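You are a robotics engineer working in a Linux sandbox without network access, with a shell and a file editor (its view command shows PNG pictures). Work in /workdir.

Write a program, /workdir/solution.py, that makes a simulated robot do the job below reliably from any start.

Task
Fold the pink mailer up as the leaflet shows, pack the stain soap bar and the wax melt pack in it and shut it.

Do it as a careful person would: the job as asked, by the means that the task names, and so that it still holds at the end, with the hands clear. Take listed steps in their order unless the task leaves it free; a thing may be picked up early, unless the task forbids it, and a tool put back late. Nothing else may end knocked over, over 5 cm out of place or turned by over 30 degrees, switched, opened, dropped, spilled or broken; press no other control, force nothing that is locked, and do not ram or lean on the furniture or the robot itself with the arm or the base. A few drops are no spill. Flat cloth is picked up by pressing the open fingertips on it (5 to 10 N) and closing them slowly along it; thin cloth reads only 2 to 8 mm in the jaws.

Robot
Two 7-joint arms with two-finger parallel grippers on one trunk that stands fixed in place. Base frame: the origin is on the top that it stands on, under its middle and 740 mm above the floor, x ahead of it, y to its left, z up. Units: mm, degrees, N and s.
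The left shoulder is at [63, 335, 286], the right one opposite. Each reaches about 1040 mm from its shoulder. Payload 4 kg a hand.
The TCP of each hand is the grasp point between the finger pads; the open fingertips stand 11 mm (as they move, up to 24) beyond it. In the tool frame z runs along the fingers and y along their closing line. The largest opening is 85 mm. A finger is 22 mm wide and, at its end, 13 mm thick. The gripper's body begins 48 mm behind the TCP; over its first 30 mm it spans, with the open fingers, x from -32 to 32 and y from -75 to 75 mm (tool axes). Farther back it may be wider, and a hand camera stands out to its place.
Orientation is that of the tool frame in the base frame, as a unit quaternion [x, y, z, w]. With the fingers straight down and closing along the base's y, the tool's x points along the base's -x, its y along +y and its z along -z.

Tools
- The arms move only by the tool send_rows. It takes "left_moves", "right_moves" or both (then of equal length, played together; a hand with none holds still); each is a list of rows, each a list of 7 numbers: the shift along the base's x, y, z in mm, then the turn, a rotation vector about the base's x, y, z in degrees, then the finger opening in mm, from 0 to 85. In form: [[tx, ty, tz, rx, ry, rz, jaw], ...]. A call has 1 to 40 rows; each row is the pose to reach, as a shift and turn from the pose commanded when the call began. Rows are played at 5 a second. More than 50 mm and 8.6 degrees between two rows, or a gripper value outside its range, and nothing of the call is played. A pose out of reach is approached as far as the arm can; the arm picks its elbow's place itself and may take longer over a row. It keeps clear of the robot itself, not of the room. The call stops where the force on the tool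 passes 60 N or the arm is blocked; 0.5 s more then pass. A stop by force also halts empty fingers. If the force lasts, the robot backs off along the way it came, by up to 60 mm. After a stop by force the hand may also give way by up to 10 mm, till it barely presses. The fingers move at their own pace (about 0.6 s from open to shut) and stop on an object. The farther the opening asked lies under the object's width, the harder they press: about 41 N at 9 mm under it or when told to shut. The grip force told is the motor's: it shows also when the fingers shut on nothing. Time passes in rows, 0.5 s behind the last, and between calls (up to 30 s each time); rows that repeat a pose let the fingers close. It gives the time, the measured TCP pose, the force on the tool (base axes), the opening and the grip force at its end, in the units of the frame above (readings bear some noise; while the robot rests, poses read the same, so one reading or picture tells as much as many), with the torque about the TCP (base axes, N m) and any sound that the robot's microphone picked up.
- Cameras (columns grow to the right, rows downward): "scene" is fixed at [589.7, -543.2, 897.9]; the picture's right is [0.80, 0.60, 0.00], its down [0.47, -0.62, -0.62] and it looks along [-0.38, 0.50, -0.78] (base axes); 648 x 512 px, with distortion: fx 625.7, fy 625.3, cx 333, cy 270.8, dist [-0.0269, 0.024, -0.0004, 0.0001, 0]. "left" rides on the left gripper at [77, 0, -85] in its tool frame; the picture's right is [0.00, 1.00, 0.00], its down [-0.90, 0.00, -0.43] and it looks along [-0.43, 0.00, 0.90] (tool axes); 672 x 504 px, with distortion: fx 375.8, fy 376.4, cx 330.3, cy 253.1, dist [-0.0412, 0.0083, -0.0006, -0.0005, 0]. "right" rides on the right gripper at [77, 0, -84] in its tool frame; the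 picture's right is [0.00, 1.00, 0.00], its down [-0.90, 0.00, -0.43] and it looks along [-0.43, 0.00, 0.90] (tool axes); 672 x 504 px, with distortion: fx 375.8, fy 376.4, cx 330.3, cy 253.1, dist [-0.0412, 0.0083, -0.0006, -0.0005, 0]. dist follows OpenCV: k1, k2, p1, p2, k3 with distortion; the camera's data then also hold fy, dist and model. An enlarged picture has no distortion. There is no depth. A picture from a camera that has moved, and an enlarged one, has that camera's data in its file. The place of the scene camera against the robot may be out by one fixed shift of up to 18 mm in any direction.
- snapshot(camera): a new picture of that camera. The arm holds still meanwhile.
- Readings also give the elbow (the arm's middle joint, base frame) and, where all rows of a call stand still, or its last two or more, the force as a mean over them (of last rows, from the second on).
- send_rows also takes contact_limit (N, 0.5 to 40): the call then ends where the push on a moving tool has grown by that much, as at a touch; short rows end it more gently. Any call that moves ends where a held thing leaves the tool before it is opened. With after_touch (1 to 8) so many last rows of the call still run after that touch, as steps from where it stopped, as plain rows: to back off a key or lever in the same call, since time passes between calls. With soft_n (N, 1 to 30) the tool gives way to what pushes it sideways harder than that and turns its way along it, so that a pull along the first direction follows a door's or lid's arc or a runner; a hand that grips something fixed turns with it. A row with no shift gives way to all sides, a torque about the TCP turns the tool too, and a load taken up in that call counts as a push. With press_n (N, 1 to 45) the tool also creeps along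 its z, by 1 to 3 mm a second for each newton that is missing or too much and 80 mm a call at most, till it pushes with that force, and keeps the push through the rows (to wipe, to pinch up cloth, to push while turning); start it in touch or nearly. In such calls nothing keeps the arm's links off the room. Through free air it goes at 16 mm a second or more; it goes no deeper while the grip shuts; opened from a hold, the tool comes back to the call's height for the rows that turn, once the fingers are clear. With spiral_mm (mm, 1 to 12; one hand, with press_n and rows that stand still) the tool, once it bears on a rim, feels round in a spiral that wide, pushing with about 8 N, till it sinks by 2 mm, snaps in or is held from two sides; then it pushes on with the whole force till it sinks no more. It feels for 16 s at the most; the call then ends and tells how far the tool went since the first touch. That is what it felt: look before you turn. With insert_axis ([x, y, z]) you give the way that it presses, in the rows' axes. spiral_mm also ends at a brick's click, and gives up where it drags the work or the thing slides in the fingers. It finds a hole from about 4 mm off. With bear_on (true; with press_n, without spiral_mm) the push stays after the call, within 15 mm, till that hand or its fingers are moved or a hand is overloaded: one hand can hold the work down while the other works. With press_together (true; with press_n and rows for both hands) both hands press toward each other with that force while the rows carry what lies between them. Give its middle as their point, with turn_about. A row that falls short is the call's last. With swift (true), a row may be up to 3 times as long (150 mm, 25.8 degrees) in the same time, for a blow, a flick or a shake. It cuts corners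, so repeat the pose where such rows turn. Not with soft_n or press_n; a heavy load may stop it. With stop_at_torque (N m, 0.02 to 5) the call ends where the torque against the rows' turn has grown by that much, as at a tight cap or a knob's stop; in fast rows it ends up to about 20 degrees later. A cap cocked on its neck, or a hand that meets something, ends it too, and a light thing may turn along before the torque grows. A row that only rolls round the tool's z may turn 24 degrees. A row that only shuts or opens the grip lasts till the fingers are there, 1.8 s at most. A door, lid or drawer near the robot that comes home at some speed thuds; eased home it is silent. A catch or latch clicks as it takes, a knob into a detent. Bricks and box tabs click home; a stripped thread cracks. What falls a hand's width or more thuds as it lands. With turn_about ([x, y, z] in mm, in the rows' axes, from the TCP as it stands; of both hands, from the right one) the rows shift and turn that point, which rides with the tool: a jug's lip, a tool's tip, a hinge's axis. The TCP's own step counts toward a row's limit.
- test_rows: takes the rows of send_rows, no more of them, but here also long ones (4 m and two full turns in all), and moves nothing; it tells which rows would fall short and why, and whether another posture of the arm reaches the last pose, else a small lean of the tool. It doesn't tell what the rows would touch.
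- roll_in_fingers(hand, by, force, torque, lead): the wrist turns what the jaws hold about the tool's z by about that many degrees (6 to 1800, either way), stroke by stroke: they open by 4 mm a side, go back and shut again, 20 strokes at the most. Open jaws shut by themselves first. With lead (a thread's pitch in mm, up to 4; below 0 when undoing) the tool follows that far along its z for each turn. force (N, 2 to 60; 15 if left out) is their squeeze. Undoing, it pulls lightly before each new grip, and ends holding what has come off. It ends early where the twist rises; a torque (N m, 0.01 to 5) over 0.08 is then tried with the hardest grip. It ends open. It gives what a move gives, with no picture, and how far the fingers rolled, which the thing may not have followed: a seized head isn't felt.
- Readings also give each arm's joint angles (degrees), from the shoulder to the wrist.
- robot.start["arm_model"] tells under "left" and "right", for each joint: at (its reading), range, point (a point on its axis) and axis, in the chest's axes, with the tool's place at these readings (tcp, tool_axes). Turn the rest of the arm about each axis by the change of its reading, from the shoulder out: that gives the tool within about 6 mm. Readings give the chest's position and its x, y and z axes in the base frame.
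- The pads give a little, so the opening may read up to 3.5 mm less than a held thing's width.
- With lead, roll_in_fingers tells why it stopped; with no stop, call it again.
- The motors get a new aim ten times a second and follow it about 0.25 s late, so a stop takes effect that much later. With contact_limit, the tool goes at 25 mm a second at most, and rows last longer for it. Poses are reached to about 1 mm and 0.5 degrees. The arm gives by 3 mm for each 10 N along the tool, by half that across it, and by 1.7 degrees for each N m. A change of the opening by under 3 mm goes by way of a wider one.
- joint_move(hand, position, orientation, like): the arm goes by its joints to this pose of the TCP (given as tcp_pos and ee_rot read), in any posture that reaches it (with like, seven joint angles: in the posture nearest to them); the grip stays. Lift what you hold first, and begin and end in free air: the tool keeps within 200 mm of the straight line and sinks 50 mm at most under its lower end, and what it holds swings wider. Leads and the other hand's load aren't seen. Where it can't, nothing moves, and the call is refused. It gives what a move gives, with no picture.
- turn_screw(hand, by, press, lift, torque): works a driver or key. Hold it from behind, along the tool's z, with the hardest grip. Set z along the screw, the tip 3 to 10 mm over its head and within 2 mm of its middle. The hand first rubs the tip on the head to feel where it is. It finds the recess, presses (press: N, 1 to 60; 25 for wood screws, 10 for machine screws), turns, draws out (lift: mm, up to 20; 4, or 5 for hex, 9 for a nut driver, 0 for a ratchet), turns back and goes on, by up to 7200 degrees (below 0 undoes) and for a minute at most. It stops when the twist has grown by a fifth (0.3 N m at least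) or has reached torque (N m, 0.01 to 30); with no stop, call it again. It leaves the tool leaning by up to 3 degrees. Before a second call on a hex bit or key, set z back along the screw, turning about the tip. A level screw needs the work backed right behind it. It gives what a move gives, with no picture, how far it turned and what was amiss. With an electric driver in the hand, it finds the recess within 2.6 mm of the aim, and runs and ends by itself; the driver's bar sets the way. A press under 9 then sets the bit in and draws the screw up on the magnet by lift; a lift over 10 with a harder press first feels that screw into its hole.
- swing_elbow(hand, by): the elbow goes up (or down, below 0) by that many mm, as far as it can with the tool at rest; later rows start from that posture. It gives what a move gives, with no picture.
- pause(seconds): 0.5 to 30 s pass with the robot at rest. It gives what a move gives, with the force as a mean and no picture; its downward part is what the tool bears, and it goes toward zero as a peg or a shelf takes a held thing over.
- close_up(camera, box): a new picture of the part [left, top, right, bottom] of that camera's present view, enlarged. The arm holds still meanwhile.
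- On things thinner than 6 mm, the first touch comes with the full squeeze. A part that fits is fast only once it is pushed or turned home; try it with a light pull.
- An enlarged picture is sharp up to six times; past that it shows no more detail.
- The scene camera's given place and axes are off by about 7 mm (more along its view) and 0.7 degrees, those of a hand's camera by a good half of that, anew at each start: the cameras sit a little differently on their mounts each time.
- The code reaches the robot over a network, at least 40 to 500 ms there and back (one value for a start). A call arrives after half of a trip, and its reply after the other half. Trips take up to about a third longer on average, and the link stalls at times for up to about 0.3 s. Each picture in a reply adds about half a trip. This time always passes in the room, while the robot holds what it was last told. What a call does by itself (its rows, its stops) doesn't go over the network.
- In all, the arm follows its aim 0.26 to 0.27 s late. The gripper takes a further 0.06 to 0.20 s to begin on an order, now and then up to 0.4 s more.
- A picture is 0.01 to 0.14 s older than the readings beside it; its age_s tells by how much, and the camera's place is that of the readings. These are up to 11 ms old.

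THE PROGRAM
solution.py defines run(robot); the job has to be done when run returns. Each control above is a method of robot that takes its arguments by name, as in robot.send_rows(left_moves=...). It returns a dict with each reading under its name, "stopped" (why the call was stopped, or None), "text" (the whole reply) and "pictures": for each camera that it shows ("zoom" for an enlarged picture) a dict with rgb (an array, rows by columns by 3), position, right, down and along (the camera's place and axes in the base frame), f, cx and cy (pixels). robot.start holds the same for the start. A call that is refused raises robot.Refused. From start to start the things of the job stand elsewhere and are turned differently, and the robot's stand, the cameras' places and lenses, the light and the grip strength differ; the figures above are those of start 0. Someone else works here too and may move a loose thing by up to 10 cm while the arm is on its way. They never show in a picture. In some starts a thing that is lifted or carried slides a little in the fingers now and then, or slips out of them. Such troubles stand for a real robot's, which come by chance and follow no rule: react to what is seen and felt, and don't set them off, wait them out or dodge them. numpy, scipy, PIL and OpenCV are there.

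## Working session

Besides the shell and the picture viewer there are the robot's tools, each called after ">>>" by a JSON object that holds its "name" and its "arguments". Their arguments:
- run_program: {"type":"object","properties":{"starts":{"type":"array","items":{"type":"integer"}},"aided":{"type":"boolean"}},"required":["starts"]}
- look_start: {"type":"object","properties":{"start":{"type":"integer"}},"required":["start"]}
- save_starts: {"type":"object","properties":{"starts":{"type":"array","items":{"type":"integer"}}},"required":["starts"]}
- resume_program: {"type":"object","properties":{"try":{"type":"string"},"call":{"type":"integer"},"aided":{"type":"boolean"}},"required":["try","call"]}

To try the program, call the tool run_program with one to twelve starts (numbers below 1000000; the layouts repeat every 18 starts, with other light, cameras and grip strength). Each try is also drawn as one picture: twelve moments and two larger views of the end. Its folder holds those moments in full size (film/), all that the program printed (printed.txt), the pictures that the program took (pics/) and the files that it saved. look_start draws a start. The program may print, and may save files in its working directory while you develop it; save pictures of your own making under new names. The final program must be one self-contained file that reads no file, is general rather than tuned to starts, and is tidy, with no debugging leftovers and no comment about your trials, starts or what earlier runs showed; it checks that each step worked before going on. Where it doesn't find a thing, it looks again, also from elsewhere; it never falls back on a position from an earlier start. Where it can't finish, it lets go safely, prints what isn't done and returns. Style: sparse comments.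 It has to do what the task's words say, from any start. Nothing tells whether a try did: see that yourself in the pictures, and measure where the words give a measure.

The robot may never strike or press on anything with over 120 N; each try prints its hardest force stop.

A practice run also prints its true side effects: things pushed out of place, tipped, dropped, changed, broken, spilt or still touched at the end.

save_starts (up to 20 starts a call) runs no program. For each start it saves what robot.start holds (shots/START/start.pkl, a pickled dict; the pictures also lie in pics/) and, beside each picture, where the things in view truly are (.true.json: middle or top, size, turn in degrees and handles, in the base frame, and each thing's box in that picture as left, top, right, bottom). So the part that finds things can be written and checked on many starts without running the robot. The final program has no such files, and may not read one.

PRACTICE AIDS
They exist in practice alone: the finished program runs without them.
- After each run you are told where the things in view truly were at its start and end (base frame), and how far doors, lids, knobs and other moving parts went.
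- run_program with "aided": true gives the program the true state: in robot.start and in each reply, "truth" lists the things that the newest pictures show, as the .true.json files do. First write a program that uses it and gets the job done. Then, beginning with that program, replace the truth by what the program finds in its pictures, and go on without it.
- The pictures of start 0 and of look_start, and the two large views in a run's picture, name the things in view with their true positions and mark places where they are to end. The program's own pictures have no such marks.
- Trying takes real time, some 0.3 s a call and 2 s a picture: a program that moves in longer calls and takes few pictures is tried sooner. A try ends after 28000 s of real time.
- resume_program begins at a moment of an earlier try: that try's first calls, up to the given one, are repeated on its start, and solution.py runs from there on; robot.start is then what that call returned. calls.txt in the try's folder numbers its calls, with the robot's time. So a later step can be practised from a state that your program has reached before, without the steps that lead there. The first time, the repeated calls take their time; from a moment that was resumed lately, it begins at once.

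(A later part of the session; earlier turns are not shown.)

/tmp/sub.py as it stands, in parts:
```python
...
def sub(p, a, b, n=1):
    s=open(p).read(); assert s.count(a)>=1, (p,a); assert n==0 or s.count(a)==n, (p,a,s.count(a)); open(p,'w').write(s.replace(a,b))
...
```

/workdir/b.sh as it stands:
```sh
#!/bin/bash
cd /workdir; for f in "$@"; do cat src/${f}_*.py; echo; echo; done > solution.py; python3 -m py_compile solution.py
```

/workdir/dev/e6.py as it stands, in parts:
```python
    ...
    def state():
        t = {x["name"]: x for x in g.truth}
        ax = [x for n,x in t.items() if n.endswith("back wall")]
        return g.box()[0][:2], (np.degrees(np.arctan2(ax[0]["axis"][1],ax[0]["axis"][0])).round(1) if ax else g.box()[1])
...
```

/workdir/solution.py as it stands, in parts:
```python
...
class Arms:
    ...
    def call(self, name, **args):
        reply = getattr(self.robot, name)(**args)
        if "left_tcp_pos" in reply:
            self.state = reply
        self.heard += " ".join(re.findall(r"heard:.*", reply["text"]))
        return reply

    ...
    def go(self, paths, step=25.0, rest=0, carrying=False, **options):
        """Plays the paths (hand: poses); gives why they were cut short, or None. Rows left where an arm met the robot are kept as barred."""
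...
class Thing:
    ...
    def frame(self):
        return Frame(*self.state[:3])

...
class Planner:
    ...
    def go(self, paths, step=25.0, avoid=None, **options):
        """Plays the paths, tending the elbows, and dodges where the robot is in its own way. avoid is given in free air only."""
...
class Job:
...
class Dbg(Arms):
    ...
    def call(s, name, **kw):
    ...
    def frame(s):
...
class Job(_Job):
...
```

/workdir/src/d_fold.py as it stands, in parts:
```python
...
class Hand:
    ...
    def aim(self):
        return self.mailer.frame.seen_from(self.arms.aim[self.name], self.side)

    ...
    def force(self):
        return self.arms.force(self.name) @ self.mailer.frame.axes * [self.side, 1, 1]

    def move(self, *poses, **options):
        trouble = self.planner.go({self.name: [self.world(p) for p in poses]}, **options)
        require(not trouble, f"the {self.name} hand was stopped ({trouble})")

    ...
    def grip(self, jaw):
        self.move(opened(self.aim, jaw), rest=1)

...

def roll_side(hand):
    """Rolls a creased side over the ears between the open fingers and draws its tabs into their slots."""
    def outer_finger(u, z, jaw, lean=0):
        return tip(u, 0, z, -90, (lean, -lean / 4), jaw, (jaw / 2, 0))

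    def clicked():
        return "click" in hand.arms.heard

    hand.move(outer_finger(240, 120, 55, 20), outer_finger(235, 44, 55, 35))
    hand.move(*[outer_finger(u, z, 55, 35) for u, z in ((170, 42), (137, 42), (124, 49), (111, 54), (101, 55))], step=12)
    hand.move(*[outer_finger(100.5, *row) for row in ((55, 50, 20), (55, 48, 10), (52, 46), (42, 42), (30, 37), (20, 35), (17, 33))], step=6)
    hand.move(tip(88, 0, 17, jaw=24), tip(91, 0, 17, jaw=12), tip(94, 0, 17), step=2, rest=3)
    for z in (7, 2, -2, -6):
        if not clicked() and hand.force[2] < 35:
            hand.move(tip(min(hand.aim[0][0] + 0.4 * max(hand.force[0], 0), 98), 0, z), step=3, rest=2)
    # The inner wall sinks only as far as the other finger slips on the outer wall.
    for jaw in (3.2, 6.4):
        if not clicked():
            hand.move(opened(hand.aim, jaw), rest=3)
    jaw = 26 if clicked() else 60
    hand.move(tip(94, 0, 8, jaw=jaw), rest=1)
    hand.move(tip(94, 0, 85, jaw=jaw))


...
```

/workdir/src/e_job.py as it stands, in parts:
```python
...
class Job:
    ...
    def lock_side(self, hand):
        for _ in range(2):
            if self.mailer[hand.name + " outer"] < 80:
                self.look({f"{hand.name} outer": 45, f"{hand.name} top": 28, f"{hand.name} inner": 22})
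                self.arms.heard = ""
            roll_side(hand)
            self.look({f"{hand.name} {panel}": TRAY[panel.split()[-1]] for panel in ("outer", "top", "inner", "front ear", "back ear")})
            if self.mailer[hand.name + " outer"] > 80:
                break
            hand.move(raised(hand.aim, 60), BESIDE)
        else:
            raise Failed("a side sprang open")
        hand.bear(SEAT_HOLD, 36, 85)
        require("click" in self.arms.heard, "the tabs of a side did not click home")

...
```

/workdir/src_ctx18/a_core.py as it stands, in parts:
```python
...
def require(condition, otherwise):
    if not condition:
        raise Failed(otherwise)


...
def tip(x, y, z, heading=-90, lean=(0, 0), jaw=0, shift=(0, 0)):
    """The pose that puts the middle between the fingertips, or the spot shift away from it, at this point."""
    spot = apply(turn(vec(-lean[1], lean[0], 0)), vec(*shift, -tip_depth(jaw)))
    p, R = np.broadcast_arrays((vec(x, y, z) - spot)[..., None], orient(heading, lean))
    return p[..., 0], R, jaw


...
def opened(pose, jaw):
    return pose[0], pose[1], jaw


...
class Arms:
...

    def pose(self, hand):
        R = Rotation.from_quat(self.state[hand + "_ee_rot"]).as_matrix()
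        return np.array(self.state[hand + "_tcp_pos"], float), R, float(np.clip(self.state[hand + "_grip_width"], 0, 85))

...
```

```bash
cd /workdir; cat > /tmp/e2.py <<'EOF'
exec(open('/workdir/dev/sub.py').read())
sub(D, '''    for z in (7, 2, -2, -6):
        if not clicked() and hand.force[2] < 35:
            hand.move(tip(min(hand.aim[0][0] + 0.4 * max(hand.force[0], 0), 98), 0, z), step=3, rest=2)
    # The inner wall sinks only as far as the other finger slips on the outer wall.
    for jaw in (3.2, 6.4):
        if not clicked():
            hand.move(opened(hand.aim, jaw), rest=3)
    jaw = 26 if clicked() else 60
    hand.move(tip(94, 0, 8, jaw=jaw), rest=1)
    hand.move(tip(94, 0, 85, jaw=jaw))
''', '''    draw_tabs_down(hand)
''')
sub(D, '''    def clicked():
        return "click" in hand.arms.heard

''', '')
sub(D, '''def roll_side(hand):
''', '''def draw_tabs_down(hand):
    """The pinched inner wall sinks only as far as the other finger slips on the outer wall, so a second pull is made with a lighter pinch."""
    def pull(jaw):
        for z in (7, 2, -2, -6):
            if not hand.arms.clicked() and hand.force[2] < 39:
                hand.move(tip(min(hand.aim[0][0] + 0.4 * max(hand.force[0], 0), 98), 0, z, jaw=jaw), step=3, rest=2)

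    pull(0)
    if not hand.arms.clicked():
        hand.move(opened(hand.pose, 0), step=7, rest=1)
        hand.grip(5.5)
        pull(5.5)
    hand.move(tip(94, 0, 8, jaw=26), rest=1)
    if not hand.arms.clicked():
        hand.move(tip(94, 0, 14, jaw=60), rest=1)
    hand.move(tip(94, 0, 85, jaw=hand.aim[2]))


def roll_side(hand):
''')
sub(A, '''    def pose(self, hand):
''', '''    def clicked(self):
        return "click" in self.heard

    def pose(self, hand):
''')
sub(E, '''require("click" in self.arms.heard,''', '''require(self.arms.clicked(),''')
EOF
python3 /tmp/e2.py; grep -n -A22 "    def go" src/c_plan.py; sed -n 120,175p src/w_dbg.py; grep -nE "^#35[2-7] " runs/093_start112/log.txt | cut -c1-120;  grep -nE "^#42[0-5] " runs/093_start132/log.txt | cut -c1-120
```

```text
213:    def go(self, paths, step=25.0, avoid=None, **options):
214-        """Plays the paths, tending the elbows, and dodges where the robot is in its own way. avoid is given in free air only."""
215-        rows, dodges = self.arms.rows(paths, step), 0
216-        while any(rows.values()):
217-            count = min(self.safe_rows(hand, r, avoid) for hand, r in rows.items())
218-            trouble = self.arms.go({hand: r[:count] for hand, r in rows.items()}, step + 1, **options)
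219-            later = {hand: r[count:] for hand, r in rows.items()}
220-            if trouble:
221-                if not self.arms.barred or dodges == 2:
222-                    return trouble
223-                dodges += 1
224-                later = {hand: self.dodged(hand, r + later[hand]) for hand, r in self.arms.barred.items()}
225-                for hand in HANDS:
226-                    if norm(self.arms.force(hand)) < 12:
227-                        self.raise_elbow(hand)
228-            rows = self.arms.rows(later, step + 1)
229-        return None
230-
231-    def safe_rows(self, hand, rows, avoid):
232-        """How many of these rows can be played before the elbow has to be raised; if that is at once, it is done first."""
233-        def spare(q):
234-            centres, radii = arm_balls(hand, poses, elbow_at(hand, q))
235-            arm = centres[:, -13:-3], radii[-13:-3]
        return r
    def let_go(s, **k):
        s.say("LETGO", s.arms.calls, traceback.format_exc().strip().split("Failed: ")[-1][:100], re.findall(r", in (\w+)", traceback.format_exc())[2:]); super().let_go(**k)
    def fold(s, step, folds, slack, *args):
        def logged(*a):
            s.say("######", step.__name__, [getattr(h, 'name', h) for h in a], s.arms.calls); s.keep(); step(*a)
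        if not s.skipping(): s.depth = 1; super().fold(logged, folds, slack, *args); s.depth = 0; s.ended(step)
    def handle(s, step, good):
        def logged(g):
            s.say("######", step.__name__, g.name, s.arms.calls); s.keep(); step(g)
        if not s.skipping(): s.depth = 1; super().handle(logged, good); s.depth = 0; s.ended(step)
    def ended(s, step):
        if step.__name__ == STOP: raise KeyboardInterrupt


def run(robot):
    job, part = Job(robot), None
    try:
        for part in job.steps():
            pass
        print("DONE", job.arms.calls, round(job.arms.state["clock"]), "cpu", round(time.process_time())); job.say("DONE")
    except (Failed, robot.Refused) as trouble:
        job.say("FAILED", trouble); job.let_go(); print(f"Not done from {part} on: {trouble}.")
    except KeyboardInterrupt:
        job.say("STOPPED")
    except Exception:
        open("crash.txt", "w").write(traceback.format_exc()); job.say("CRASH", traceback.format_exc()[-200:], re.findall(r", in (\w+)", traceback.format_exc())); print("CRASH")


STOP = RESUME = None
EXERCISE = False
299:#352 t652 r tip[-80,-2,71] e[-0.8,-0.2,0.4] F[-0.2,-0.3,0.7] w55.1 q[4,32,-6,135,-66,36,54] lt=39 li=36 lo=86
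300:#353 t656 r tip[-84,0,16] e[0.0,0.2,-0.6] F[0.6,-0.3,1.0] w32.6 q[63,33,26,129,-36,24,-7] li=72 lo=88 lt=83
301:#354 t658 r tip[-95,0,18] e[0.0,0.1,0.8] F[-1.8,1.1,3.5] w9.5 q[62,32,26,130,-35,24,-6] li=111 lo=90 lt=69
302:#355 t660 r tip[-95,0,17] e[0.6,0.0,10.7] F[-2.0,5.2,32.8] w9.5 q[62,32,26,130,-35,24,-6] 
303:#356 t662 r tip[-95,0,17] e[1.4,-0.1,15.5] F[-2.6,5.6,47.3] w9.5 q[61,32,26,130,-36,24,-5] li=109 lt=71
304:#357 t664 r tip[-95,0,17] e[1.4,0.0,15.5] F[0.0,-0.0,0.2] w9.5 q[62,32,26,130,-35,24,-6] 
360:#420 t770 r tip[-78,-1,71] e[-0.2,-0.2,0.1] F[-0.6,-1.0,0.4] w55.4 q[-8,50,13,86,-16,82,73] lt=37 li=36 lo=88
361:#421 t774 r tip[-84,0,17] e[-0.2,-0.5,0.1] F[0.4,-0.7,0.1] w32.8 q[2,34,14,122,-17,26,71] li=74 lt=80
362:#422 t777 r tip[-95,0,18] e[-1.2,0.0,1.0] F[-2.6,0.1,1.4] w9.0 q[1,34,13,121,-17,26,71] li=110 lo=90 lt=70
363:#423 t778 r tip[-95,0,18] e[-0.2,0.2,10.8] F[2.9,2.6,25.9] w9.0 q[1,34,13,121,-17,26,72] 
364:#424 t780 r tip[-95,0,17] e[-0.4,0.1,15.4] F[5.9,5.3,37.6] w9.0 q[0,34,13,121,-17,26,72] li=106 lt=74
365:#425 t782 r tip[-95,0,17] e[-0.2,0.1,15.4] F[-0.7,0.0,0.0] w9.0 q[1,34,13,121,-17,26,71] 
```

```bash
cd /workdir; sed -n 352,375p runs/093_start99/log.txt | sed -E 's/ q\[[^]]*\]//' | cut -c1-170; echo; sed -n 394,404p runs/093_start114/log.txt | sed -E 's/ q\[[^]]*\]//' | cut -c1-250;  echo; sed -n 330,339p runs/093_start112/log.txt | sed -E 's/ q\[[^]]*\]//' | cut -c1-170
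```

```text
    ['left hand out of reach, approached as far as the arm can: row 1 (row 1: the arm would meet the other arm; short by 12.0 mm and 4.0 degrees)']
#401 t682 l tip[-48,-10,147] e[-0.9,0.6,0.3] F[0.2,-0.0,-1.7] w49.9 
#402 t684 l tip[-31,4,106] e[-1.1,0.4,0.6] F[0.3,0.5,0.2] w49.9 
  == #405 pink [298,-5,91] q0.98 s0.4 err[2.0,1.7] -0.0 tilt0 
#406 t686 l tip[-31,3,106] e[-1.8,-0.4,0.8] F[-0.5,-0.1,-1.8] w49.9 
#407 t687 l tip[-29,2,39] e[-0.4,-1.3,-0.7] F[0.8,0.4,0.0] w49.9 
#408 t689 l tip[-30,4,15] e[-1.2,-0.0,1.0] F[1.6,0.1,4.9] w49.9 
#409 t690 l tip[-29,3,16] e[-1.1,-0.0,1.0] F[-0.2,-0.1,0.1] w57.0 
#410 t692 l tip[-28,4,114] e[0.2,0.9,-1.3] F[0.2,0.5,-0.3] w57.0 
  == #413 pink [299,-6,91] q0.94 s0.4 err[2.3,1.2] -0.2 tilt0 
  == #413 purple [286,-20,160] q0.28 s1.1 err[11.7,-19.7] -22.2 tilt0 
LETGO 413 the wax melt pack is not in the mailer ['pack', 'require']
#414 t694 l tip[-28,3,117] e[-0.6,1.1,-1.6] F[-0.3,-0.2,0.8] w76.7 
#415 t696 l tip[-24,-11,156] e[-1.8,0.6,-0.5] F[0.1,-0.4,0.6] w77.2 
#416 t697 r tip[-322,-101,181] e[0.0,0.0,0.0] F[-1.0,0.5,0.3] w0.3 
#417 t698 r tip[-322,-101,222] e[-0.0,0.3,0.1] F[0.2,0.4,0.1] w0.3 
  == #420 pink [299,-6,91] q0.99 s0.4 err[1.8,1.0] -0.1 tilt0 
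   elbow l t702 [41, 33, 0, 93, -20, 66, -33]   moved 0.4
#422 t705 l tip[-47,-2,239] e[-0.5,0.4,-0.6] F[-0.6,-0.7,0.2] w0.0 
  == #425 purple [298,-35,182] q0.65 s0.6 err[-0.2,-3.6] 0.5 tilt0 
###### pack wax melt pack 425
###### place_tray ['bend'] 425
  == #428 pink [300,-7,91] q0.99 s0.5 err[1.8,0.2] -0.2 tilt0 
###### bend_wing ['right'] 428

   elbow r t816 [64, 1, -24, 127, 9, 62, 19]   moved 0.6
#460 t817 r tip[47,271,198] e[-0.7,0.9,-1.1] F[0.3,0.6,0.1] w78.3 
   elbow r t819 [107, 4, -10, 127, 1, 70, 1]   moved 1.1
#462 t820 r tip[47,270,71] e[-0.1,-0.9,-0.2] F[0.1,-0.7,0.0] w78.3 
  == #463 green [-5,-193,119] q0.98 s0.5 err[1.3,0.0] -0.1 tilt0 
#464 t822 r tip[48,270,56] e[0.7,-0.3,0.1] F[-0.0,0.2,0.3] w78.3 
#465 t824 r tip[48,271,22] e[0.6,0.1,6.4] F[-0.1,-0.7,3.7] w79.0 
    ["stopped in row 8 (right hand): the force on the tool changed by as much as was asked; the commanded pose now lies on the row's line, as far along as the tool got"]
LETGO 465 the right hand was stopped (stopped in row 8 (right hand): the force on the tool changed by as much  ['pack', 'pick', 'move', 'require']
#466 t825 l tip[177,-161,308] e[0.0,0.0,0.0] F[0.0,0.0,-0.0] w0.2 
#467 t827 l tip[177,-161,349] e[0.4,0.5,0.5] F[0.1,-0.6,0.0] w0.2 

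  == #390 pink [295,-19,91] q1.00 s0.5 err[-0.9,1.8] 0.6 tilt0 
###### pack stain soap bar 390
#391 t709 l tip[454,65,69] e[0.0,0.3,-1.6] F[0.3,-0.5,0.9] w78.5 
  == #392 green [223,434,355] q0.98 s0.5 err[1.4,0.9] -0.0 tilt0 
#393 t710 l tip[453,66,55] e[-0.8,-0.1,-0.8] F[-0.0,-0.6,-0.8] w78.5 
#394 t713 l tip[453,65,16] e[-0.7,-0.4,0.1] F[0.4,0.1,0.0] w78.5 
#395 t715 l tip[453,68,8] e[-0.6,-0.4,-0.6] F[0.1,-0.1,0.2] w50.0 
#396 t716 l tip[453,69,44] e[-0.4,-0.0,1.2] F[0.4,-0.3,0.1] w38.7 
LETGO 396 the stain soap bar was not caught ['pack', 'pick', 'require']
#397 t717 l tip[452,66,47] e[-0.7,-1.3,0.3] F[0.0,0.0,0.5] w58.5 
```

```bash
cd /workdir; cp solution.py /tmp/sol_093.py; ./b.sh a b c d e w; cat >> solution.py <<'EOF'


def run(robot):
    job = Job(robot); g = job.arms
    g.call("snapshot", camera="scene")
    F = g.frame(); job.mailer.state[:3] = *F.origin[:2], F.yaw
    job.planner.go = lambda paths, step=25.0, **o: g.go(paths, step, **o)
    hand = min(job.hands, key=lambda h: abs(h.pose[2] - 9))
    g.aim[hand.name] = opened(g.pose(hand.name), 0)
    draw_tabs_down(hand)
    print(open("log.txt").read())
EOF
```

```text
(no output)
```

>>> {"name": "resume_program", "arguments": {"try": "093_start112", "call": 354, "aided": true}}

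```text
start 112: the program ran to its end; ended at 685 s after 14 calls; force stops 1, the hardest at 95 N; side effects: gift box right side is still touched; gift box right roll is still touched; gift box right inner is still touched; picture: runs/094_start112/film.png
truly, at the start (base frame, mm): pink mailer middle [209.0, 98.0, 2.0], turned 72.0 degrees; stain soap bar middle [224.0, 435.0, 10.0], turned 175.0 degrees; pink mailer inside top [205.0, 99.0, 3.0], turned 72.0 degrees; wax melt pack middle [269.0, -300.0, 10.0], turned -173.0 degrees; pink mailer left front ear middle [258.0, -44.0, 2.0], turned to -0.0 degrees (shut 90.0, open 0.0); pink mailer front wall middle [295.0, 71.0, 2.0], turned to 0.0 degrees (shut 90.0, open 0.0); pink mailer left outer wall middle [170.0, -26.0, 2.0], turned to -0.0 degrees (shut 90.0, open 0.0); pink mailer left wall top middle [159.0, -59.0, 2.0], turned to 0.0 degrees (shut 90.0, open 0.0); pink mailer right front ear middle [331.0, 187.0, 2.0], turned to -0.0 degrees (shut 90.0, open 0.0); pink mailer left inner wall middle [149.0, -92.0, 2.0], turned to 0.0 degrees (shut 90.0, open 0.0); pink mailer right inner wall middle [269.0, 288.0, 2.0], turned to 0.0 degrees (shut 90.0, open 0.0); pink mailer right wall top middle [259.0, 255.0, 2.0], turned to 0.0 degrees (shut 90.0, open 0.0); pink mailer right outer wall middle [248.0, 222.0, 2.0], turned to -0.0 degrees (shut 90.0, open 0.0); pink mailer left back ear middle [88.0, 9.0, 2.0], turned to 0.0 degrees (shut 90.0, open 0.0); pink mailer back wall middle [123.0, 125.0, 2.0], turned to -0.0 degrees (shut 90.0, open 0.0)
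truly, at the end (base frame, mm): pink mailer middle [300.0, 6.0, 2.0], turned 95.0 degrees; pink mailer inside top [296.0, 5.0, 4.0], turned 95.0 degrees; wax melt pack middle [200.0, -402.0, 10.0], turned 154.0 degrees; pink mailer right wall top middle [291.0, 101.0, 64.0], turned to 94.2 degrees (shut 90.0, open 0.0); pink mailer right inner wall middle [292.0, 98.0, 33.0], turned to 86.1 degrees (shut 90.0, open 0.0); pink mailer right back ear middle [259.0, 98.0, 31.0], turned to 89.5 degrees (shut 90.0, open 0.0); pink mailer left lid wing middle [253.0, -109.0, 124.0], turned to -1.2 degrees (shut 90.0, open 0.0); pink mailer left front ear middle [347.0, -94.0, 35.0], turned to 68.9 degrees (shut 90.0, open 0.0); pink mailer left back ear middle [277.0, -97.0, 32.0], turned to 77.5 degrees (shut 90.0, open 0.0); pink mailer front wall middle [362.0, 12.0, 33.0], turned to 85.2 degrees (shut 90.0, open 0.0); pink mailer back wall middle [242.0, 0.0, 34.0], turned to 91.2 degrees (shut 90.0, open 0.0); pink mailer right lid wing middle [232.0, 111.0, 123.0], turned to 0.3 degrees (shut 90.0, open 0.0); pink mailer left outer wall middle [313.0, -124.0, 3.0], turned to -0.0 degrees (shut 90.0, open 0.0); pink mailer lid middle [243.0, 1.0, 123.0], turned to -1.4 degrees (shut 90.0, open 0.0); pink mailer left wall top middle [316.0, -158.0, 3.0], turned to 0.9 degrees (shut 90.0, open 0.0); pink mailer left inner wall middle [319.0, -192.0, 4.0], turned to 0.7 degrees (shut 90.0, open 0.0)
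truly, parts that move: pink mailer left front ear turns from 90 (shut) to 0 (open) degrees: -0 at the start, -8.4 to 170.1 on the way, 68.9 at the end; pink mailer front wall turns from 90 (shut) to 0 (open) degrees: 0 at the start, -1.3 to 142.3 on the way, 85.2 at the end; pink mailer left outer wall turns from 90 (shut) to 0 (open) degrees: -0 at the start, -0 to 2.4 on the way, -0 at the end; pink mailer left wall top turns from 90 (shut) to 0 (open) degrees: 0 at the start, -1.1 to 1 on the way, 0.9 at the end; pink mailer right front ear turns from 90 (shut) to 0 (open) degrees: -0 at the start, -8.4 to 134.3 on the way, 89.5 at the end; pink mailer left inner wall turns from 90 (shut) to 0 (open) degrees: 0 at the start, 0 to 1.3 on the way, 0.7 at the end; pink mailer right inner wall turns from 90 (shut) to 0 (open) degrees: 0 at the start, -1.6 to 110.9 on the way, 86.1 at the end; pink mailer right wall top turns from 90 (shut) to 0 (open) degrees: 0 at the start, -3.8 to 103.2 on the way, 94.2 at the end
#2 t666 r tip[-98,9,13] e[-0.4,4.8,6.3] F[9.9,3.0,17.0] w3.5 q[60,34,23,126,-32,27,-5] rt=94 lbe=87 ri=86 ro=90 rfe=90 lfe=72 F=85
#3 t668 r tip[-98,9,11] e[-0.5,4.2,9.0] F[11.1,2.5,22.1] w3.5 q[60,35,24,126,-34,27,-3] 
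#4 t669 r tip[-97,8,10] e[0.1,3.7,12.3] F[9.4,3.7,30.7] w3.3 q[60,35,24,126,-34,27,-3] 
#5 t671 r tip[-96,8,10] e[0.5,3.7,16.2] F[7.6,5.3,41.2] w3.3 q[60,35,24,126,-34,27,-3] 
#6 t672 r tip[-97,8,11] e[-0.2,0.2,0.6] F[10.3,-5.2,0.1] w3.3 q[60,35,24,126,-33,27,-3] 
#7 t675 r tip[-98,6,11] e[2.4,-1.2,1.1] F[0.1,0.2,0.2] w4.3 q[61,35,25,125,-33,28,-5] lfe=69
#8 t677 r tip[-105,7,8] e[-4.3,4.5,1.4] F[2.4,0.2,4.0] w6.2 q[60,35,24,127,-33,25,-3] lbe=78 lfe=64
#9 t678 r tip[-105,6,5] e[-4.7,3.4,2.6] F[1.6,0.4,7.1] w5.9 q[59,35,23,127,-33,24,-3] lfe=63
#10 t680 r tip[-105,5,3] e[-5.0,3.1,4.8] F[0.1,-0.2,14.2] w5.9 q[59,36,22,127,-34,24,-2] 
#11 t681 r tip[-105,5,3] e[-5.0,3.1,8.6] F[0.7,1.3,22.4] w5.9 q[59,36,22,127,-34,24,-2] 
#12 t682 r tip[-105,4,7] e[-6.8,4.9,-0.9] F[-0.2,-0.4,-0.7] w25.9 q[60,35,24,127,-33,25,-4] lfe=69
#13 t683 r tip[-97,-2,14] e[1.1,-0.7,-0.4] F[-0.4,0.6,0.6] w60.0 q[61,35,24,126,-33,25,-5] 
#14 t684 r tip[-98,-2,86] e[-0.5,-1.1,1.1] F[0.6,0.3,0.1] w60.0 q[69,25,34,123,-22,37,-14]
```

```bash
cd /workdir; ./b.sh a b c d e w; python3 -c "import ast;ast.parse(open('solution.py').read())"
```

```text
(no output)
```

>>> {"name": "run_program", "arguments": {"starts": [112,111,132,161,104,163], "aided": true}}

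```text
start 112: the program ran to its end; ended at 895 s after 506 calls; force stops 0; side effects: none; picture: runs/095_start112/film.png
truly, at the start (base frame, mm): pink mailer middle [209.0, 98.0, 2.0], turned 72.0 degrees; stain soap bar middle [224.0, 435.0, 10.0], turned 175.0 degrees; pink mailer inside top [205.0, 99.0, 3.0], turned 72.0 degrees; wax melt pack middle [269.0, -300.0, 10.0], turned -173.0 degrees; pink mailer left front ear middle [258.0, -44.0, 2.0], turned to -0.0 degrees (shut 90.0, open 0.0); pink mailer front wall middle [295.0, 71.0, 2.0], turned to 0.0 degrees (shut 90.0, open 0.0); pink mailer left outer wall middle [170.0, -26.0, 2.0], turned to -0.0 degrees (shut 90.0, open 0.0); pink mailer left wall top middle [159.0, -59.0, 2.0], turned to 0.0 degrees (shut 90.0, open 0.0); pink mailer right front ear middle [331.0, 187.0, 2.0], turned to -0.0 degrees (shut 90.0, open 0.0); pink mailer left inner wall middle [149.0, -92.0, 2.0], turned to 0.0 degrees (shut 90.0, open 0.0); pink mailer right inner wall middle [269.0, 288.0, 2.0], turned to 0.0 degrees (shut 90.0, open 0.0); pink mailer right wall top middle [259.0, 255.0, 2.0], turned to 0.0 degrees (shut 90.0, open 0.0); pink mailer right outer wall middle [248.0, 222.0, 2.0], turned to -0.0 degrees (shut 90.0, open 0.0); pink mailer left back ear middle [88.0, 9.0, 2.0], turned to 0.0 degrees (shut 90.0, open 0.0); pink mailer back wall middle [123.0, 125.0, 2.0], turned to -0.0 degrees (shut 90.0, open 0.0)
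truly, at the end (base frame, mm): pink mailer left wall top middle [308.0, -116.0, 64.0], turned to 93.2 degrees (shut 90.0, open 0.0); pink mailer right wall top middle [300.0, 74.0, 64.0], turned to 93.6 degrees (shut 90.0, open 0.0); pink mailer left front ear middle [341.0, -115.0, 32.0], turned to 89.5 degrees (shut 90.0, open 0.0); pink mailer left outer wall middle [308.0, -120.0, 33.0], turned to 89.6 degrees (shut 90.0, open 0.0); pink mailer right front ear middle [333.0, 75.0, 32.0], turned to 89.5 degrees (shut 90.0, open 0.0); pink mailer left lid wing middle [307.0, -108.0, 39.0], turned to 89.0 degrees (shut 90.0, open 0.0); pink mailer right outer wall middle [300.0, 77.0, 33.0], turned to 89.6 degrees (shut 90.0, open 0.0); pink mailer right lid wing middle [300.0, 66.0, 39.0], turned to 89.0 degrees (shut 90.0, open 0.0); pink mailer left inner wall middle [308.0, -112.0, 33.0], turned to 86.1 degrees (shut 90.0, open 0.0); pink mailer right inner wall middle [300.0, 70.0, 33.0], turned to 85.7 degrees (shut 90.0, open 0.0); pink mailer lid middle [304.0, -21.0, 62.0], turned to 91.1 degrees (shut 90.0, open 0.0); pink mailer front wall middle [363.0, -19.0, 33.0], turned to 89.1 degrees (shut 90.0, open 0.0); pink mailer tuck flap middle [360.0, -19.0, 32.0], turned to 88.5 degrees (shut 90.0, open 0.0); pink mailer back wall middle [246.0, -24.0, 33.0], turned to 91.2 degrees (shut 90.0, open 0.0)
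truly, parts that move: pink mailer left front ear turns from 90 (shut) to 0 (open) degrees: -0 at the start, -8.6 to 172 on the way, 89.5 at the end; pink mailer front wall turns from 90 (shut) to 0 (open) degrees: 0 at the start, -1.6 to 142.4 on the way, 89.1 at the end; pink mailer left outer wall turns from 90 (shut) to 0 (open) degrees: -0 at the start, -0.1 to 90.4 on the way, 89.6 at the end; pink mailer left wall top turns from 90 (shut) to 0 (open) degrees: 0 at the start, -3.6 to 95.1 on the way, 93.2 at the end; pink mailer right front ear turns from 90 (shut) to 0 (open) degrees: -0 at the start, -8.6 to 132.3 on the way, 89.5 at the end; pink mailer left inner wall turns from 90 (shut) to 0 (open) degrees: 0 at the start, 0 to 110.5 on the way, 86.1 at the end; pink mailer right inner wall turns from 90 (shut) to 0 (open) degrees: 0 at the start, 0 to 110.6 on the way, 85.7 at the end; pink mailer right wall top turns from 90 (shut) to 0 (open) degrees: 0 at the start, -3.5 to 96.4 on the way, 93.6 at the end
DONE 506 894 cpu 159

start 111: the program ran to its end; ended at 898 s after 526 calls; force stops 0; side effects: none; picture: runs/095_start111/film.png
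truly, at the start (base frame, mm): pink mailer middle [207.0, 242.0, 2.0], turned 71.0 degrees; stain soap bar middle [213.0, 535.0, 10.0], turned 166.0 degrees; pink mailer inside top [203.0, 243.0, 3.0], turned 71.0 degrees; wax melt pack middle [90.0, -93.0, 10.0], turned -126.0 degrees; pink mailer left front ear middle [253.0, 98.0, 2.0], turned to -0.0 degrees (shut 90.0, open 0.0); pink mailer right inner wall middle [271.0, 430.0, 2.0], turned to 0.0 degrees (shut 90.0, open 0.0); pink mailer right wall top middle [260.0, 398.0, 2.0], turned to 0.0 degrees (shut 90.0, open 0.0); pink mailer front wall middle [293.0, 213.0, 2.0], turned to 0.0 degrees (shut 90.0, open 0.0); pink mailer right front ear middle [330.0, 328.0, 2.0], turned to -0.0 degrees (shut 90.0, open 0.0); pink mailer left wall top middle [155.0, 85.0, 2.0], turned to 0.0 degrees (shut 90.0, open 0.0); pink mailer left outer wall middle [166.0, 118.0, 2.0], turned to -0.0 degrees (shut 90.0, open 0.0); pink mailer left inner wall middle [144.0, 53.0, 2.0], turned to 0.0 degrees (shut 90.0, open 0.0); pink mailer right outer wall middle [249.0, 365.0, 2.0], turned to -0.0 degrees (shut 90.0, open 0.0); pink mailer right back ear middle [161.0, 385.0, 2.0], turned to 0.0 degrees (shut 90.0, open 0.0); pink mailer left back ear middle [84.0, 155.0, 2.0], turned to 0.0 degrees (shut 90.0, open 0.0)
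truly, at the end (base frame, mm): pink mailer middle [307.0, -18.0, 2.0], turned 93.0 degrees; pink mailer left wall top middle [313.0, -113.0, 64.0], turned to 93.8 degrees (shut 90.0, open 0.0); pink mailer right wall top middle [302.0, 77.0, 64.0], turned to 93.7 degrees (shut 90.0, open 0.0); pink mailer left front ear middle [346.0, -111.0, 32.0], turned to 89.5 degrees (shut 90.0, open 0.0); pink mailer left outer wall middle [313.0, -116.0, 33.0], turned to 89.6 degrees (shut 90.0, open 0.0); pink mailer right front ear middle [335.0, 79.0, 32.0], turned to 89.5 degrees (shut 90.0, open 0.0); pink mailer left lid wing middle [312.0, -105.0, 39.0], turned to 89.0 degrees (shut 90.0, open 0.0); pink mailer right outer wall middle [302.0, 80.0, 33.0], turned to 89.6 degrees (shut 90.0, open 0.0); pink mailer left inner wall middle [313.0, -109.0, 33.0], turned to 85.6 degrees (shut 90.0, open 0.0); pink mailer right lid wing middle [302.0, 69.0, 39.0], turned to 89.0 degrees (shut 90.0, open 0.0); pink mailer right inner wall middle [302.0, 73.0, 33.0], turned to 85.7 degrees (shut 90.0, open 0.0); pink mailer lid middle [307.0, -18.0, 62.0], turned to 91.1 degrees (shut 90.0, open 0.0); pink mailer front wall middle [367.0, -15.0, 33.0], turned to 89.1 degrees (shut 90.0, open 0.0); pink mailer tuck flap middle [364.0, -15.0, 32.0], turned to 88.5 degrees (shut 90.0, open 0.0); pink mailer back wall middle [249.0, -22.0, 33.0], turned to 91.2 degrees (shut 90.0, open 0.0)
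truly, parts that move: pink mailer left front ear turns from 90 (shut) to 0 (open) degrees: -0 at the start, -8.3 to 172 on the way, 89.5 at the end; pink mailer right inner wall turns from 90 (shut) to 0 (open) degrees: 0 at the start, -0.6 to 111.2 on the way, 85.7 at the end; pink mailer right wall top turns from 90 (shut) to 0 (open) degrees: 0 at the start, -4.1 to 97.3 on the way, 93.7 at the end; pink mailer front wall turns from 90 (shut) to 0 (open) degrees: 0 at the start, -1.6 to 142.2 on the way, 89.1 at the end; pink mailer right front ear turns from 90 (shut) to 0 (open) degrees: -0 at the start, -8.3 to 132.9 on the way, 89.5 at the end; pink mailer left wall top turns from 90 (shut) to 0 (open) degrees: 0 at the start, -3.5 to 99.8 on the way, 93.8 at the end; pink mailer left outer wall turns from 90 (shut) to 0 (open) degrees: -0 at the start, -0.9 to 90.4 on the way, 89.6 at the end; pink mailer left inner wall turns from 90 (shut) to 0 (open) degrees: 0 at the start, -0.4 to 110.8 on the way, 85.6 at the end
DONE 526 897 cpu 174

start 132: the program ran to its end; ended at 1044 s after 630 calls; force stops 0; side effects: none; picture: runs/095_start132/film.png
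truly, at the start (base frame, mm): pink mailer middle [258.0, -431.0, 2.0], turned -47.0 degrees; stain soap bar middle [497.0, -502.0, 10.0], turned 24.0 degrees; pink mailer inside top [261.0, -429.0, 3.0], turned -47.0 degrees; wax melt pack middle [120.0, -111.0, 10.0], turned 130.0 degrees; leaflet middle [583.0, -130.0, 133.0], turned -38.0 degrees; pink mailer right back ear middle [406.0, -459.0, 2.0], turned to 0.0 degrees (shut 90.0, open 0.0); pink mailer right outer wall middle [347.0, -526.0, 2.0], turned to -0.0 degrees (shut 90.0, open 0.0); pink mailer right wall top middle [371.0, -552.0, 2.0], turned to 0.0 degrees (shut 90.0, open 0.0); pink mailer right lid wing middle [465.0, -388.0, 2.0], turned to 0.0 degrees (shut 90.0, open 0.0); pink mailer right inner wall middle [395.0, -577.0, 2.0], turned to 0.0 degrees (shut 90.0, open 0.0); pink mailer back wall middle [324.0, -369.0, 2.0], turned to -0.0 degrees (shut 90.0, open 0.0); pink mailer lid middle [389.0, -308.0, 2.0], turned to -0.0 degrees (shut 90.0, open 0.0); pink mailer right front ear middle [276.0, -581.0, 2.0], turned to -0.0 degrees (shut 90.0, open 0.0); pink mailer tuck flap middle [451.0, -250.0, 2.0], turned to -0.0 degrees (shut 90.0, open 0.0); pink mailer front wall middle [192.0, -493.0, 2.0], turned to 0.0 degrees (shut 90.0, open 0.0); pink mailer left back ear middle [240.0, -282.0, 2.0], turned to 0.0 degrees (shut 90.0, open 0.0)
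truly, at the end (base frame, mm): pink mailer right wall top middle [360.0, -293.0, 64.0], turned to 93.3 degrees (shut 90.0, open 0.0); pink mailer left wall top middle [279.0, -465.0, 64.0], turned to 93.7 degrees (shut 90.0, open 0.0); pink mailer left front ear middle [309.0, -479.0, 32.0], turned to 89.5 degrees (shut 90.0, open 0.0); pink mailer right front ear middle [390.0, -307.0, 32.0], turned to 89.5 degrees (shut 90.0, open 0.0); pink mailer right outer wall middle [361.0, -289.0, 33.0], turned to 89.6 degrees (shut 90.0, open 0.0); pink mailer left outer wall middle [277.0, -468.0, 33.0], turned to 89.6 degrees (shut 90.0, open 0.0); pink mailer right lid wing middle [356.0, -299.0, 39.0], turned to 89.0 degrees (shut 90.0, open 0.0); pink mailer left lid wing middle [282.0, -458.0, 39.0], turned to 89.0 degrees (shut 90.0, open 0.0); pink mailer right inner wall middle [358.0, -296.0, 33.0], turned to 86.1 degrees (shut 90.0, open 0.0); pink mailer left inner wall middle [280.0, -461.0, 33.0], turned to 85.6 degrees (shut 90.0, open 0.0); leaflet middle [583.0, -130.0, 133.0], turned -38.0 degrees; pink mailer lid middle [319.0, -379.0, 62.0], turned to 91.1 degrees (shut 90.0, open 0.0); pink mailer front wall middle [373.0, -404.0, 33.0], turned to 89.1 degrees (shut 90.0, open 0.0); pink mailer tuck flap middle [370.0, -403.0, 32.0], turned to 88.5 degrees (shut 90.0, open 0.0); pink mailer back wall middle [266.0, -354.0, 33.0], turned to 91.2 degrees (shut 90.0, open 0.0)
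truly, parts that move: pink mailer right back ear turns from 90 (shut) to 0 (open) degrees: 0 at the start, -12.9 to 132.8 on the way, 89.5 at the end; pink mailer right outer wall turns from 90 (shut) to 0 (open) degrees: -0 at the start, -0.3 to 90.5 on the way, 89.6 at the end; pink mailer right wall top turns from 90 (shut) to 0 (open) degrees: 0 at the start, -3.2 to 99.8 on the way, 93.3 at the end; pink mailer right lid wing turns from 90 (shut) to 0 (open) degrees: 0 at the start, 0 to 103.4 on the way, 89 at the end; pink mailer right inner wall turns from 90 (shut) to 0 (open) degrees: 0 at the start, -6.7 to 109 on the way, 86.1 at the end; pink mailer back wall turns from 90 (shut) to 0 (open) degrees: -0 at the start, -0 to 144 on the way, 91.2 at the end; pink mailer lid turns from 90 (shut) to 0 (open) degrees: -0 at the start, -17.6 to 91.1 on the way, 91.1 at the end; pink mailer right front ear turns from 90 (shut) to 0 (open) degrees: -0 at the start, -9.7 to 132.8 on the way, 89.5 at the end
DONE 630 1043 cpu 247

start 161: the program ran to its end; ended at 2182 s after 873 calls; force stops 0; side effects: none; picture: runs/095_start161/film.png
truly, at the start (base frame, mm): pink mailer middle [56.0, -164.0, 2.0], turned -89.0 degrees; stain soap bar middle [229.0, -371.0, 10.0], turned 148.0 degrees; pink mailer inside top [60.0, -163.0, 3.0], turned -89.0 degrees; wax melt pack middle [189.0, 110.0, 10.0], turned 89.0 degrees; leaflet middle [528.0, -121.0, 133.0], turned -97.0 degrees; pink mailer tuck flap middle [321.0, -158.0, 2.0], turned to -0.0 degrees (shut 90.0, open 0.0); pink mailer left lid wing middle [234.0, -49.0, 2.0], turned to 0.0 degrees (shut 90.0, open 0.0); pink mailer right lid wing middle [238.0, -270.0, 2.0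], turned to 0.0 degrees (shut 90.0, open 0.0); pink mailer lid middle [235.0, -160.0, 2.0], turned to -0.0 degrees (shut 90.0, open 0.0)
truly, at the end (base frame, mm): pink mailer left wall top middle [281.0, -8.0, 64.0], turned to 94.3 degrees (shut 90.0, open 0.0); pink mailer right wall top middle [270.0, 182.0, 64.0], turned to 93.9 degrees (shut 90.0, open 0.0); pink mailer left outer wall middle [281.0, -11.0, 33.0], turned to 89.6 degrees (shut 90.0, open 0.0); pink mailer left front ear middle [314.0, -6.0, 32.0], turned to 89.5 degrees (shut 90.0, open 0.0); pink mailer left lid wing middle [280.0, 0.0, 39.0], turned to 89.0 degrees (shut 90.0, open 0.0); pink mailer right front ear middle [303.0, 184.0, 32.0], turned to 89.5 degrees (shut 90.0, open 0.0); pink mailer left inner wall middle [281.0, -4.0, 33.0], turned to 85.0 degrees (shut 90.0, open 0.0); pink mailer right outer wall middle [270.0, 185.0, 33.0], turned to 89.6 degrees (shut 90.0, open 0.0); pink mailer right lid wing middle [270.0, 174.0, 39.0], turned to 89.0 degrees (shut 90.0, open 0.0); pink mailer right inner wall middle [270.0, 178.0, 33.0], turned to 85.5 degrees (shut 90.0, open 0.0); leaflet middle [528.0, -121.0, 133.0], turned -97.0 degrees; pink mailer lid middle [275.0, 87.0, 62.0], turned to 91.1 degrees (shut 90.0, open 0.0); pink mailer front wall middle [335.0, 91.0, 33.0], turned to 89.1 degrees (shut 90.0, open 0.0); pink mailer tuck flap middle [332.0, 90.0, 32.0], turned to 88.5 degrees (shut 90.0, open 0.0); pink mailer back wall middle [217.0, 84.0, 33.0], turned to 91.2 degrees (shut 90.0, open 0.0)
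truly, parts that move: pink mailer tuck flap turns from 90 (shut) to 0 (open) degrees: -0 at the start, -0 to 112.2 on the way, 88.5 at the end; pink mailer left lid wing turns from 90 (shut) to 0 (open) degrees: 0 at the start, -1 to 103.7 on the way, 89 at the end; pink mailer right lid wing turns from 90 (shut) to 0 (open) degrees: 0 at the start, 0 to 104.2 on the way, 89 at the end; pink mailer lid turns from 90 (shut) to 0 (open) degrees: -0 at the start, -16.8 to 91.1 on the way, 91.1 at the end; pink mailer left back ear turns from 90 (shut) to 0 (open) degrees: 0 at the start, -10.8 to 172 on the way, 89.5 at the end; pink mailer left wall top turns from 90 (shut) to 0 (open) degrees: 0 at the start, -3.5 to 95.8 on the way, 94.3 at the end; pink mailer left inner wall turns from 90 (shut) to 0 (open) degrees: 0 at the start, -0.1 to 111.2 on the way, 85 at the end; pink mailer left outer wall turns from 90 (shut) to 0 (open) degrees: -0 at the start, -0.6 to 90.5 on the way, 89.6 at the end
DONE 873 2181 cpu 723

start 104: the program ran to its end; ended at 873 s after 510 calls; force stops 0; side effects: none; picture: runs/095_start104/film.png
truly, at the start (base frame, mm): pink mailer middle [385.0, 151.0, 2.0], turned 6.0 degrees; stain soap bar middle [656.0, 528.0, 10.0], turned 117.0 degrees; pink mailer inside top [385.0, 154.0, 3.0], turned 6.0 degrees; wax melt pack middle [176.0, -29.0, 10.0], turned 12.0 degrees; pink mailer front wall middle [396.0, 61.0, 2.0], turned to 0.0 degrees (shut 90.0, open 0.0); leaflet middle [302.0, 579.0, 133.0], turned 34.0 degrees; pink mailer left front ear middle [275.0, 48.0, 2.0], turned to -0.0 degrees (shut 90.0, open 0.0); pink mailer right lid wing middle [475.0, 342.0, 2.0], turned to 0.0 degrees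 (shut 90.0, open 0.0); pink mailer tuck flap middle [355.0, 414.0, 2.0], turned to -0.0 degrees (shut 90.0, open 0.0); pink mailer left outer wall middle [256.0, 136.0, 2.0], turned to -0.0 degrees (shut 90.0, open 0.0); pink mailer right front ear middle [516.0, 76.0, 2.0], turned to -0.0 degrees (shut 90.0, open 0.0); pink mailer lid middle [365.0, 329.0, 2.0], turned to -0.0 degrees (shut 90.0, open 0.0); pink mailer left wall top middle [222.0, 132.0, 2.0], turned to 0.0 degrees (shut 90.0, open 0.0); pink mailer right outer wall middle [515.0, 165.0, 2.0], turned to -0.0 degrees (shut 90.0, open 0.0); pink mailer back wall middle [375.0, 241.0, 2.0], turned to -0.0 degrees (shut 90.0, open 0.0); pink mailer left inner wall middle [188.0, 128.0, 2.0], turned to 0.0 degrees (shut 90.0, open 0.0)
truly, at the end (base frame, mm): pink mailer middle [453.0, 44.0, 2.0], turned 66.0 degrees; pink mailer left wall top middle [414.0, -43.0, 64.0], turned to 92.7 degrees (shut 90.0, open 0.0); pink mailer right wall top middle [492.0, 131.0, 64.0], turned to 93.6 degrees (shut 90.0, open 0.0); pink mailer left outer wall middle [412.0, -46.0, 33.0], turned to 89.6 degrees (shut 90.0, open 0.0); pink mailer left front ear middle [444.0, -56.0, 32.0], turned to 89.5 degrees (shut 90.0, open 0.0); pink mailer left lid wing middle [416.0, -35.0, 39.0], turned to 89.0 degrees (shut 90.0, open 0.0); pink mailer right front ear middle [522.0, 117.0, 32.0], turned to 89.5 degrees (shut 90.0, open 0.0); pink mailer left inner wall middle [415.0, -39.0, 33.0], turned to 86.6 degrees (shut 90.0, open 0.0); pink mailer right outer wall middle [493.0, 134.0, 33.0], turned to 89.6 degrees (shut 90.0, open 0.0); pink mailer right lid wing middle [488.0, 124.0, 39.0], turned to 89.0 degrees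 (shut 90.0, open 0.0); pink mailer right inner wall middle [490.0, 127.0, 33.0], turned to 85.8 degrees (shut 90.0, open 0.0); pink mailer lid middle [453.0, 44.0, 62.0], turned to 91.1 degrees (shut 90.0, open 0.0); pink mailer front wall middle [507.0, 20.0, 33.0], turned to 89.1 degrees (shut 90.0, open 0.0); pink mailer tuck flap middle [504.0, 21.0, 32.0], turned to 88.5 degrees (shut 90.0, open 0.0); pink mailer back wall middle [400.0, 68.0, 33.0], turned to 91.2 degrees (shut 90.0, open 0.0)
truly, parts that move: pink mailer front wall turns from 90 (shut) to 0 (open) degrees: 0 at the start, -2.1 to 141.8 on the way, 89.1 at the end; pink mailer left front ear turns from 90 (shut) to 0 (open) degrees: -0 at the start, -7.6 to 132.3 on the way, 89.5 at the end; pink mailer right lid wing turns from 90 (shut) to 0 (open) degrees: 0 at the start, 0 to 103.7 on the way, 89 at the end; pink mailer tuck flap turns from 90 (shut) to 0 (open) degrees: -0 at the start, -0 to 116.6 on the way, 88.5 at the end; pink mailer left outer wall turns from 90 (shut) to 0 (open) degrees: -0 at the start, -0.1 to 90.4 on the way, 89.6 at the end; pink mailer right front ear turns from 90 (shut) to 0 (open) degrees: -0 at the start, -7.6 to 172 on the way, 89.5 at the end; pink mailer lid turns from 90 (shut) to 0 (open) degrees: -0 at the start, -15.6 to 91.1 on the way, 91.1 at the end; pink mailer left wall top turns from 90 (shut) to 0 (open) degrees: 0 at the start, -3.6 to 94.9 on the way, 92.7 at the end
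DONE 510 872 cpu 166

start 163: the program ran to its end; ended at 238 s after 113 calls; force stops 0; side effects: none; picture: runs/095_start163/film.png
truly, at the start (base frame, mm): pink mailer middle [183.0, -58.0, 2.0], turned -138.0 degrees; stain soap bar middle [220.0, -491.0, 10.0], turned 170.0 degrees; pink mailer inside top [185.0, -61.0, 3.0], turned -138.0 degrees; wax melt pack middle [11.0, 214.0, 10.0], turned -128.0 degrees; leaflet middle [537.0, -120.0, 133.0], turned -95.0 degrees; pink mailer left lid wing middle [385.0, -119.0, 2.0], turned to 0.0 degrees (shut 90.0, open 0.0); pink mailer left back ear middle [333.0, -44.0, 2.0], turned to 0.0 degrees (shut 90.0, open 0.0); pink mailer lid middle [302.0, -192.0, 2.0], turned to -0.0 degrees (shut 90.0, open 0.0); pink mailer left inner wall middle [332.0, 75.0, 2.0], turned to 0.0 degrees (shut 90.0, open 0.0); pink mailer left wall top middle [306.0, 52.0, 2.0], turned to 0.0 degrees (shut 90.0, open 0.0); pink mailer tuck flap middle [359.0, -256.0, 2.0], turned to -0.0 degrees (shut 90.0, open 0.0); pink mailer left outer wall middle [280.0, 29.0, 2.0], turned to -0.0 degrees (shut 90.0, open 0.0); pink mailer back wall middle [243.0, -126.0, 2.0], turned to -0.0 degrees (shut 90.0, open 0.0); pink mailer left front ear middle [214.0, 89.0, 2.0], turned to -0.0 degrees (shut 90.0, open 0.0)
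truly, at the end (base frame, mm): pink mailer middle [183.0, -58.0, 2.0], turned -138.0 degrees; pink mailer inside top [185.0, -61.0, 3.0], turned -138.0 degrees; wax melt pack middle [11.0, 214.0, 10.0], turned -128.0 degrees; pink mailer left front ear middle [214.0, 89.0, 2.0], turned to -0.0 degrees (shut 90.0, open 0.0); pink mailer right front ear middle [33.0, -72.0, 2.0], turned to -0.0 degrees (shut 90.0, open 0.0); pink mailer right inner wall middle [34.0, -190.0, 2.0], turned to 0.0 degrees (shut 90.0, open 0.0); pink mailer right wall top middle [59.0, -167.0, 2.0], turned to 0.0 degrees (shut 90.0, open 0.0); pink mailer right outer wall middle [86.0, -144.0, 2.0], turned to -0.0 degrees (shut 90.0, open 0.0); pink mailer left inner wall middle [332.0, 75.0, 2.0], turned to 0.0 degrees (shut 90.0, open 0.0); pink mailer left wall top middle [306.0, 52.0, 2.0], turned to 0.0 degrees (shut 90.0, open 0.0); pink mailer left outer wall middle [280.0, 29.0, 2.0], turned to -0.0 degrees (shut 90.0, open 0.0); pink mailer front wall middle [123.0, 10.0, 2.0], turned to 0.0 degrees (shut 90.0, open 0.0); pink mailer right back ear middle [151.0, -205.0, 2.0], turned to 0.0 degrees (shut 90.0, open 0.0); pink mailer back wall middle [243.0, -126.0, 2.0], turned to -0.0 degrees (shut 90.0, open 0.0); pink mailer left back ear middle [333.0, -44.0, 2.0], turned to 0.0 degrees (shut 90.0, open 0.0)
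truly, parts that move: pink mailer left lid wing turns from 90 (shut) to 0 (open) degrees: 0 at the start, 0 to 0 on the way, 0 at the end; pink mailer left back ear turns from 90 (shut) to 0 (open) degrees: 0 at the start, 0 to 0 on the way, 0 at the end; pink mailer lid turns from 90 (shut) to 0 (open) degrees: -0 at the start, -0 to -0 on the way, -0 at the end; pink mailer left inner wall turns from 90 (shut) to 0 (open) degrees: 0 at the start, 0 to 0 on the way, 0 at the end; pink mailer left wall top turns from 90 (shut) to 0 (open) degrees: 0 at the start, 0 to 0 on the way, 0 at the end; pink mailer tuck flap turns from 90 (shut) to 0 (open) degrees: -0 at the start, -0 to -0 on the way, -0 at the end; pink mailer left outer wall turns from 90 (shut) to 0 (open) degrees: -0 at the start, -0 to -0 on the way, -0 at the end; pink mailer back wall turns from 90 (shut) to 0 (open) degrees: -0 at the start, -0 to -0 on the way, -0 at the end
Not done from making room for the mailer on: the right hand did not get to its place (out of reach).
```

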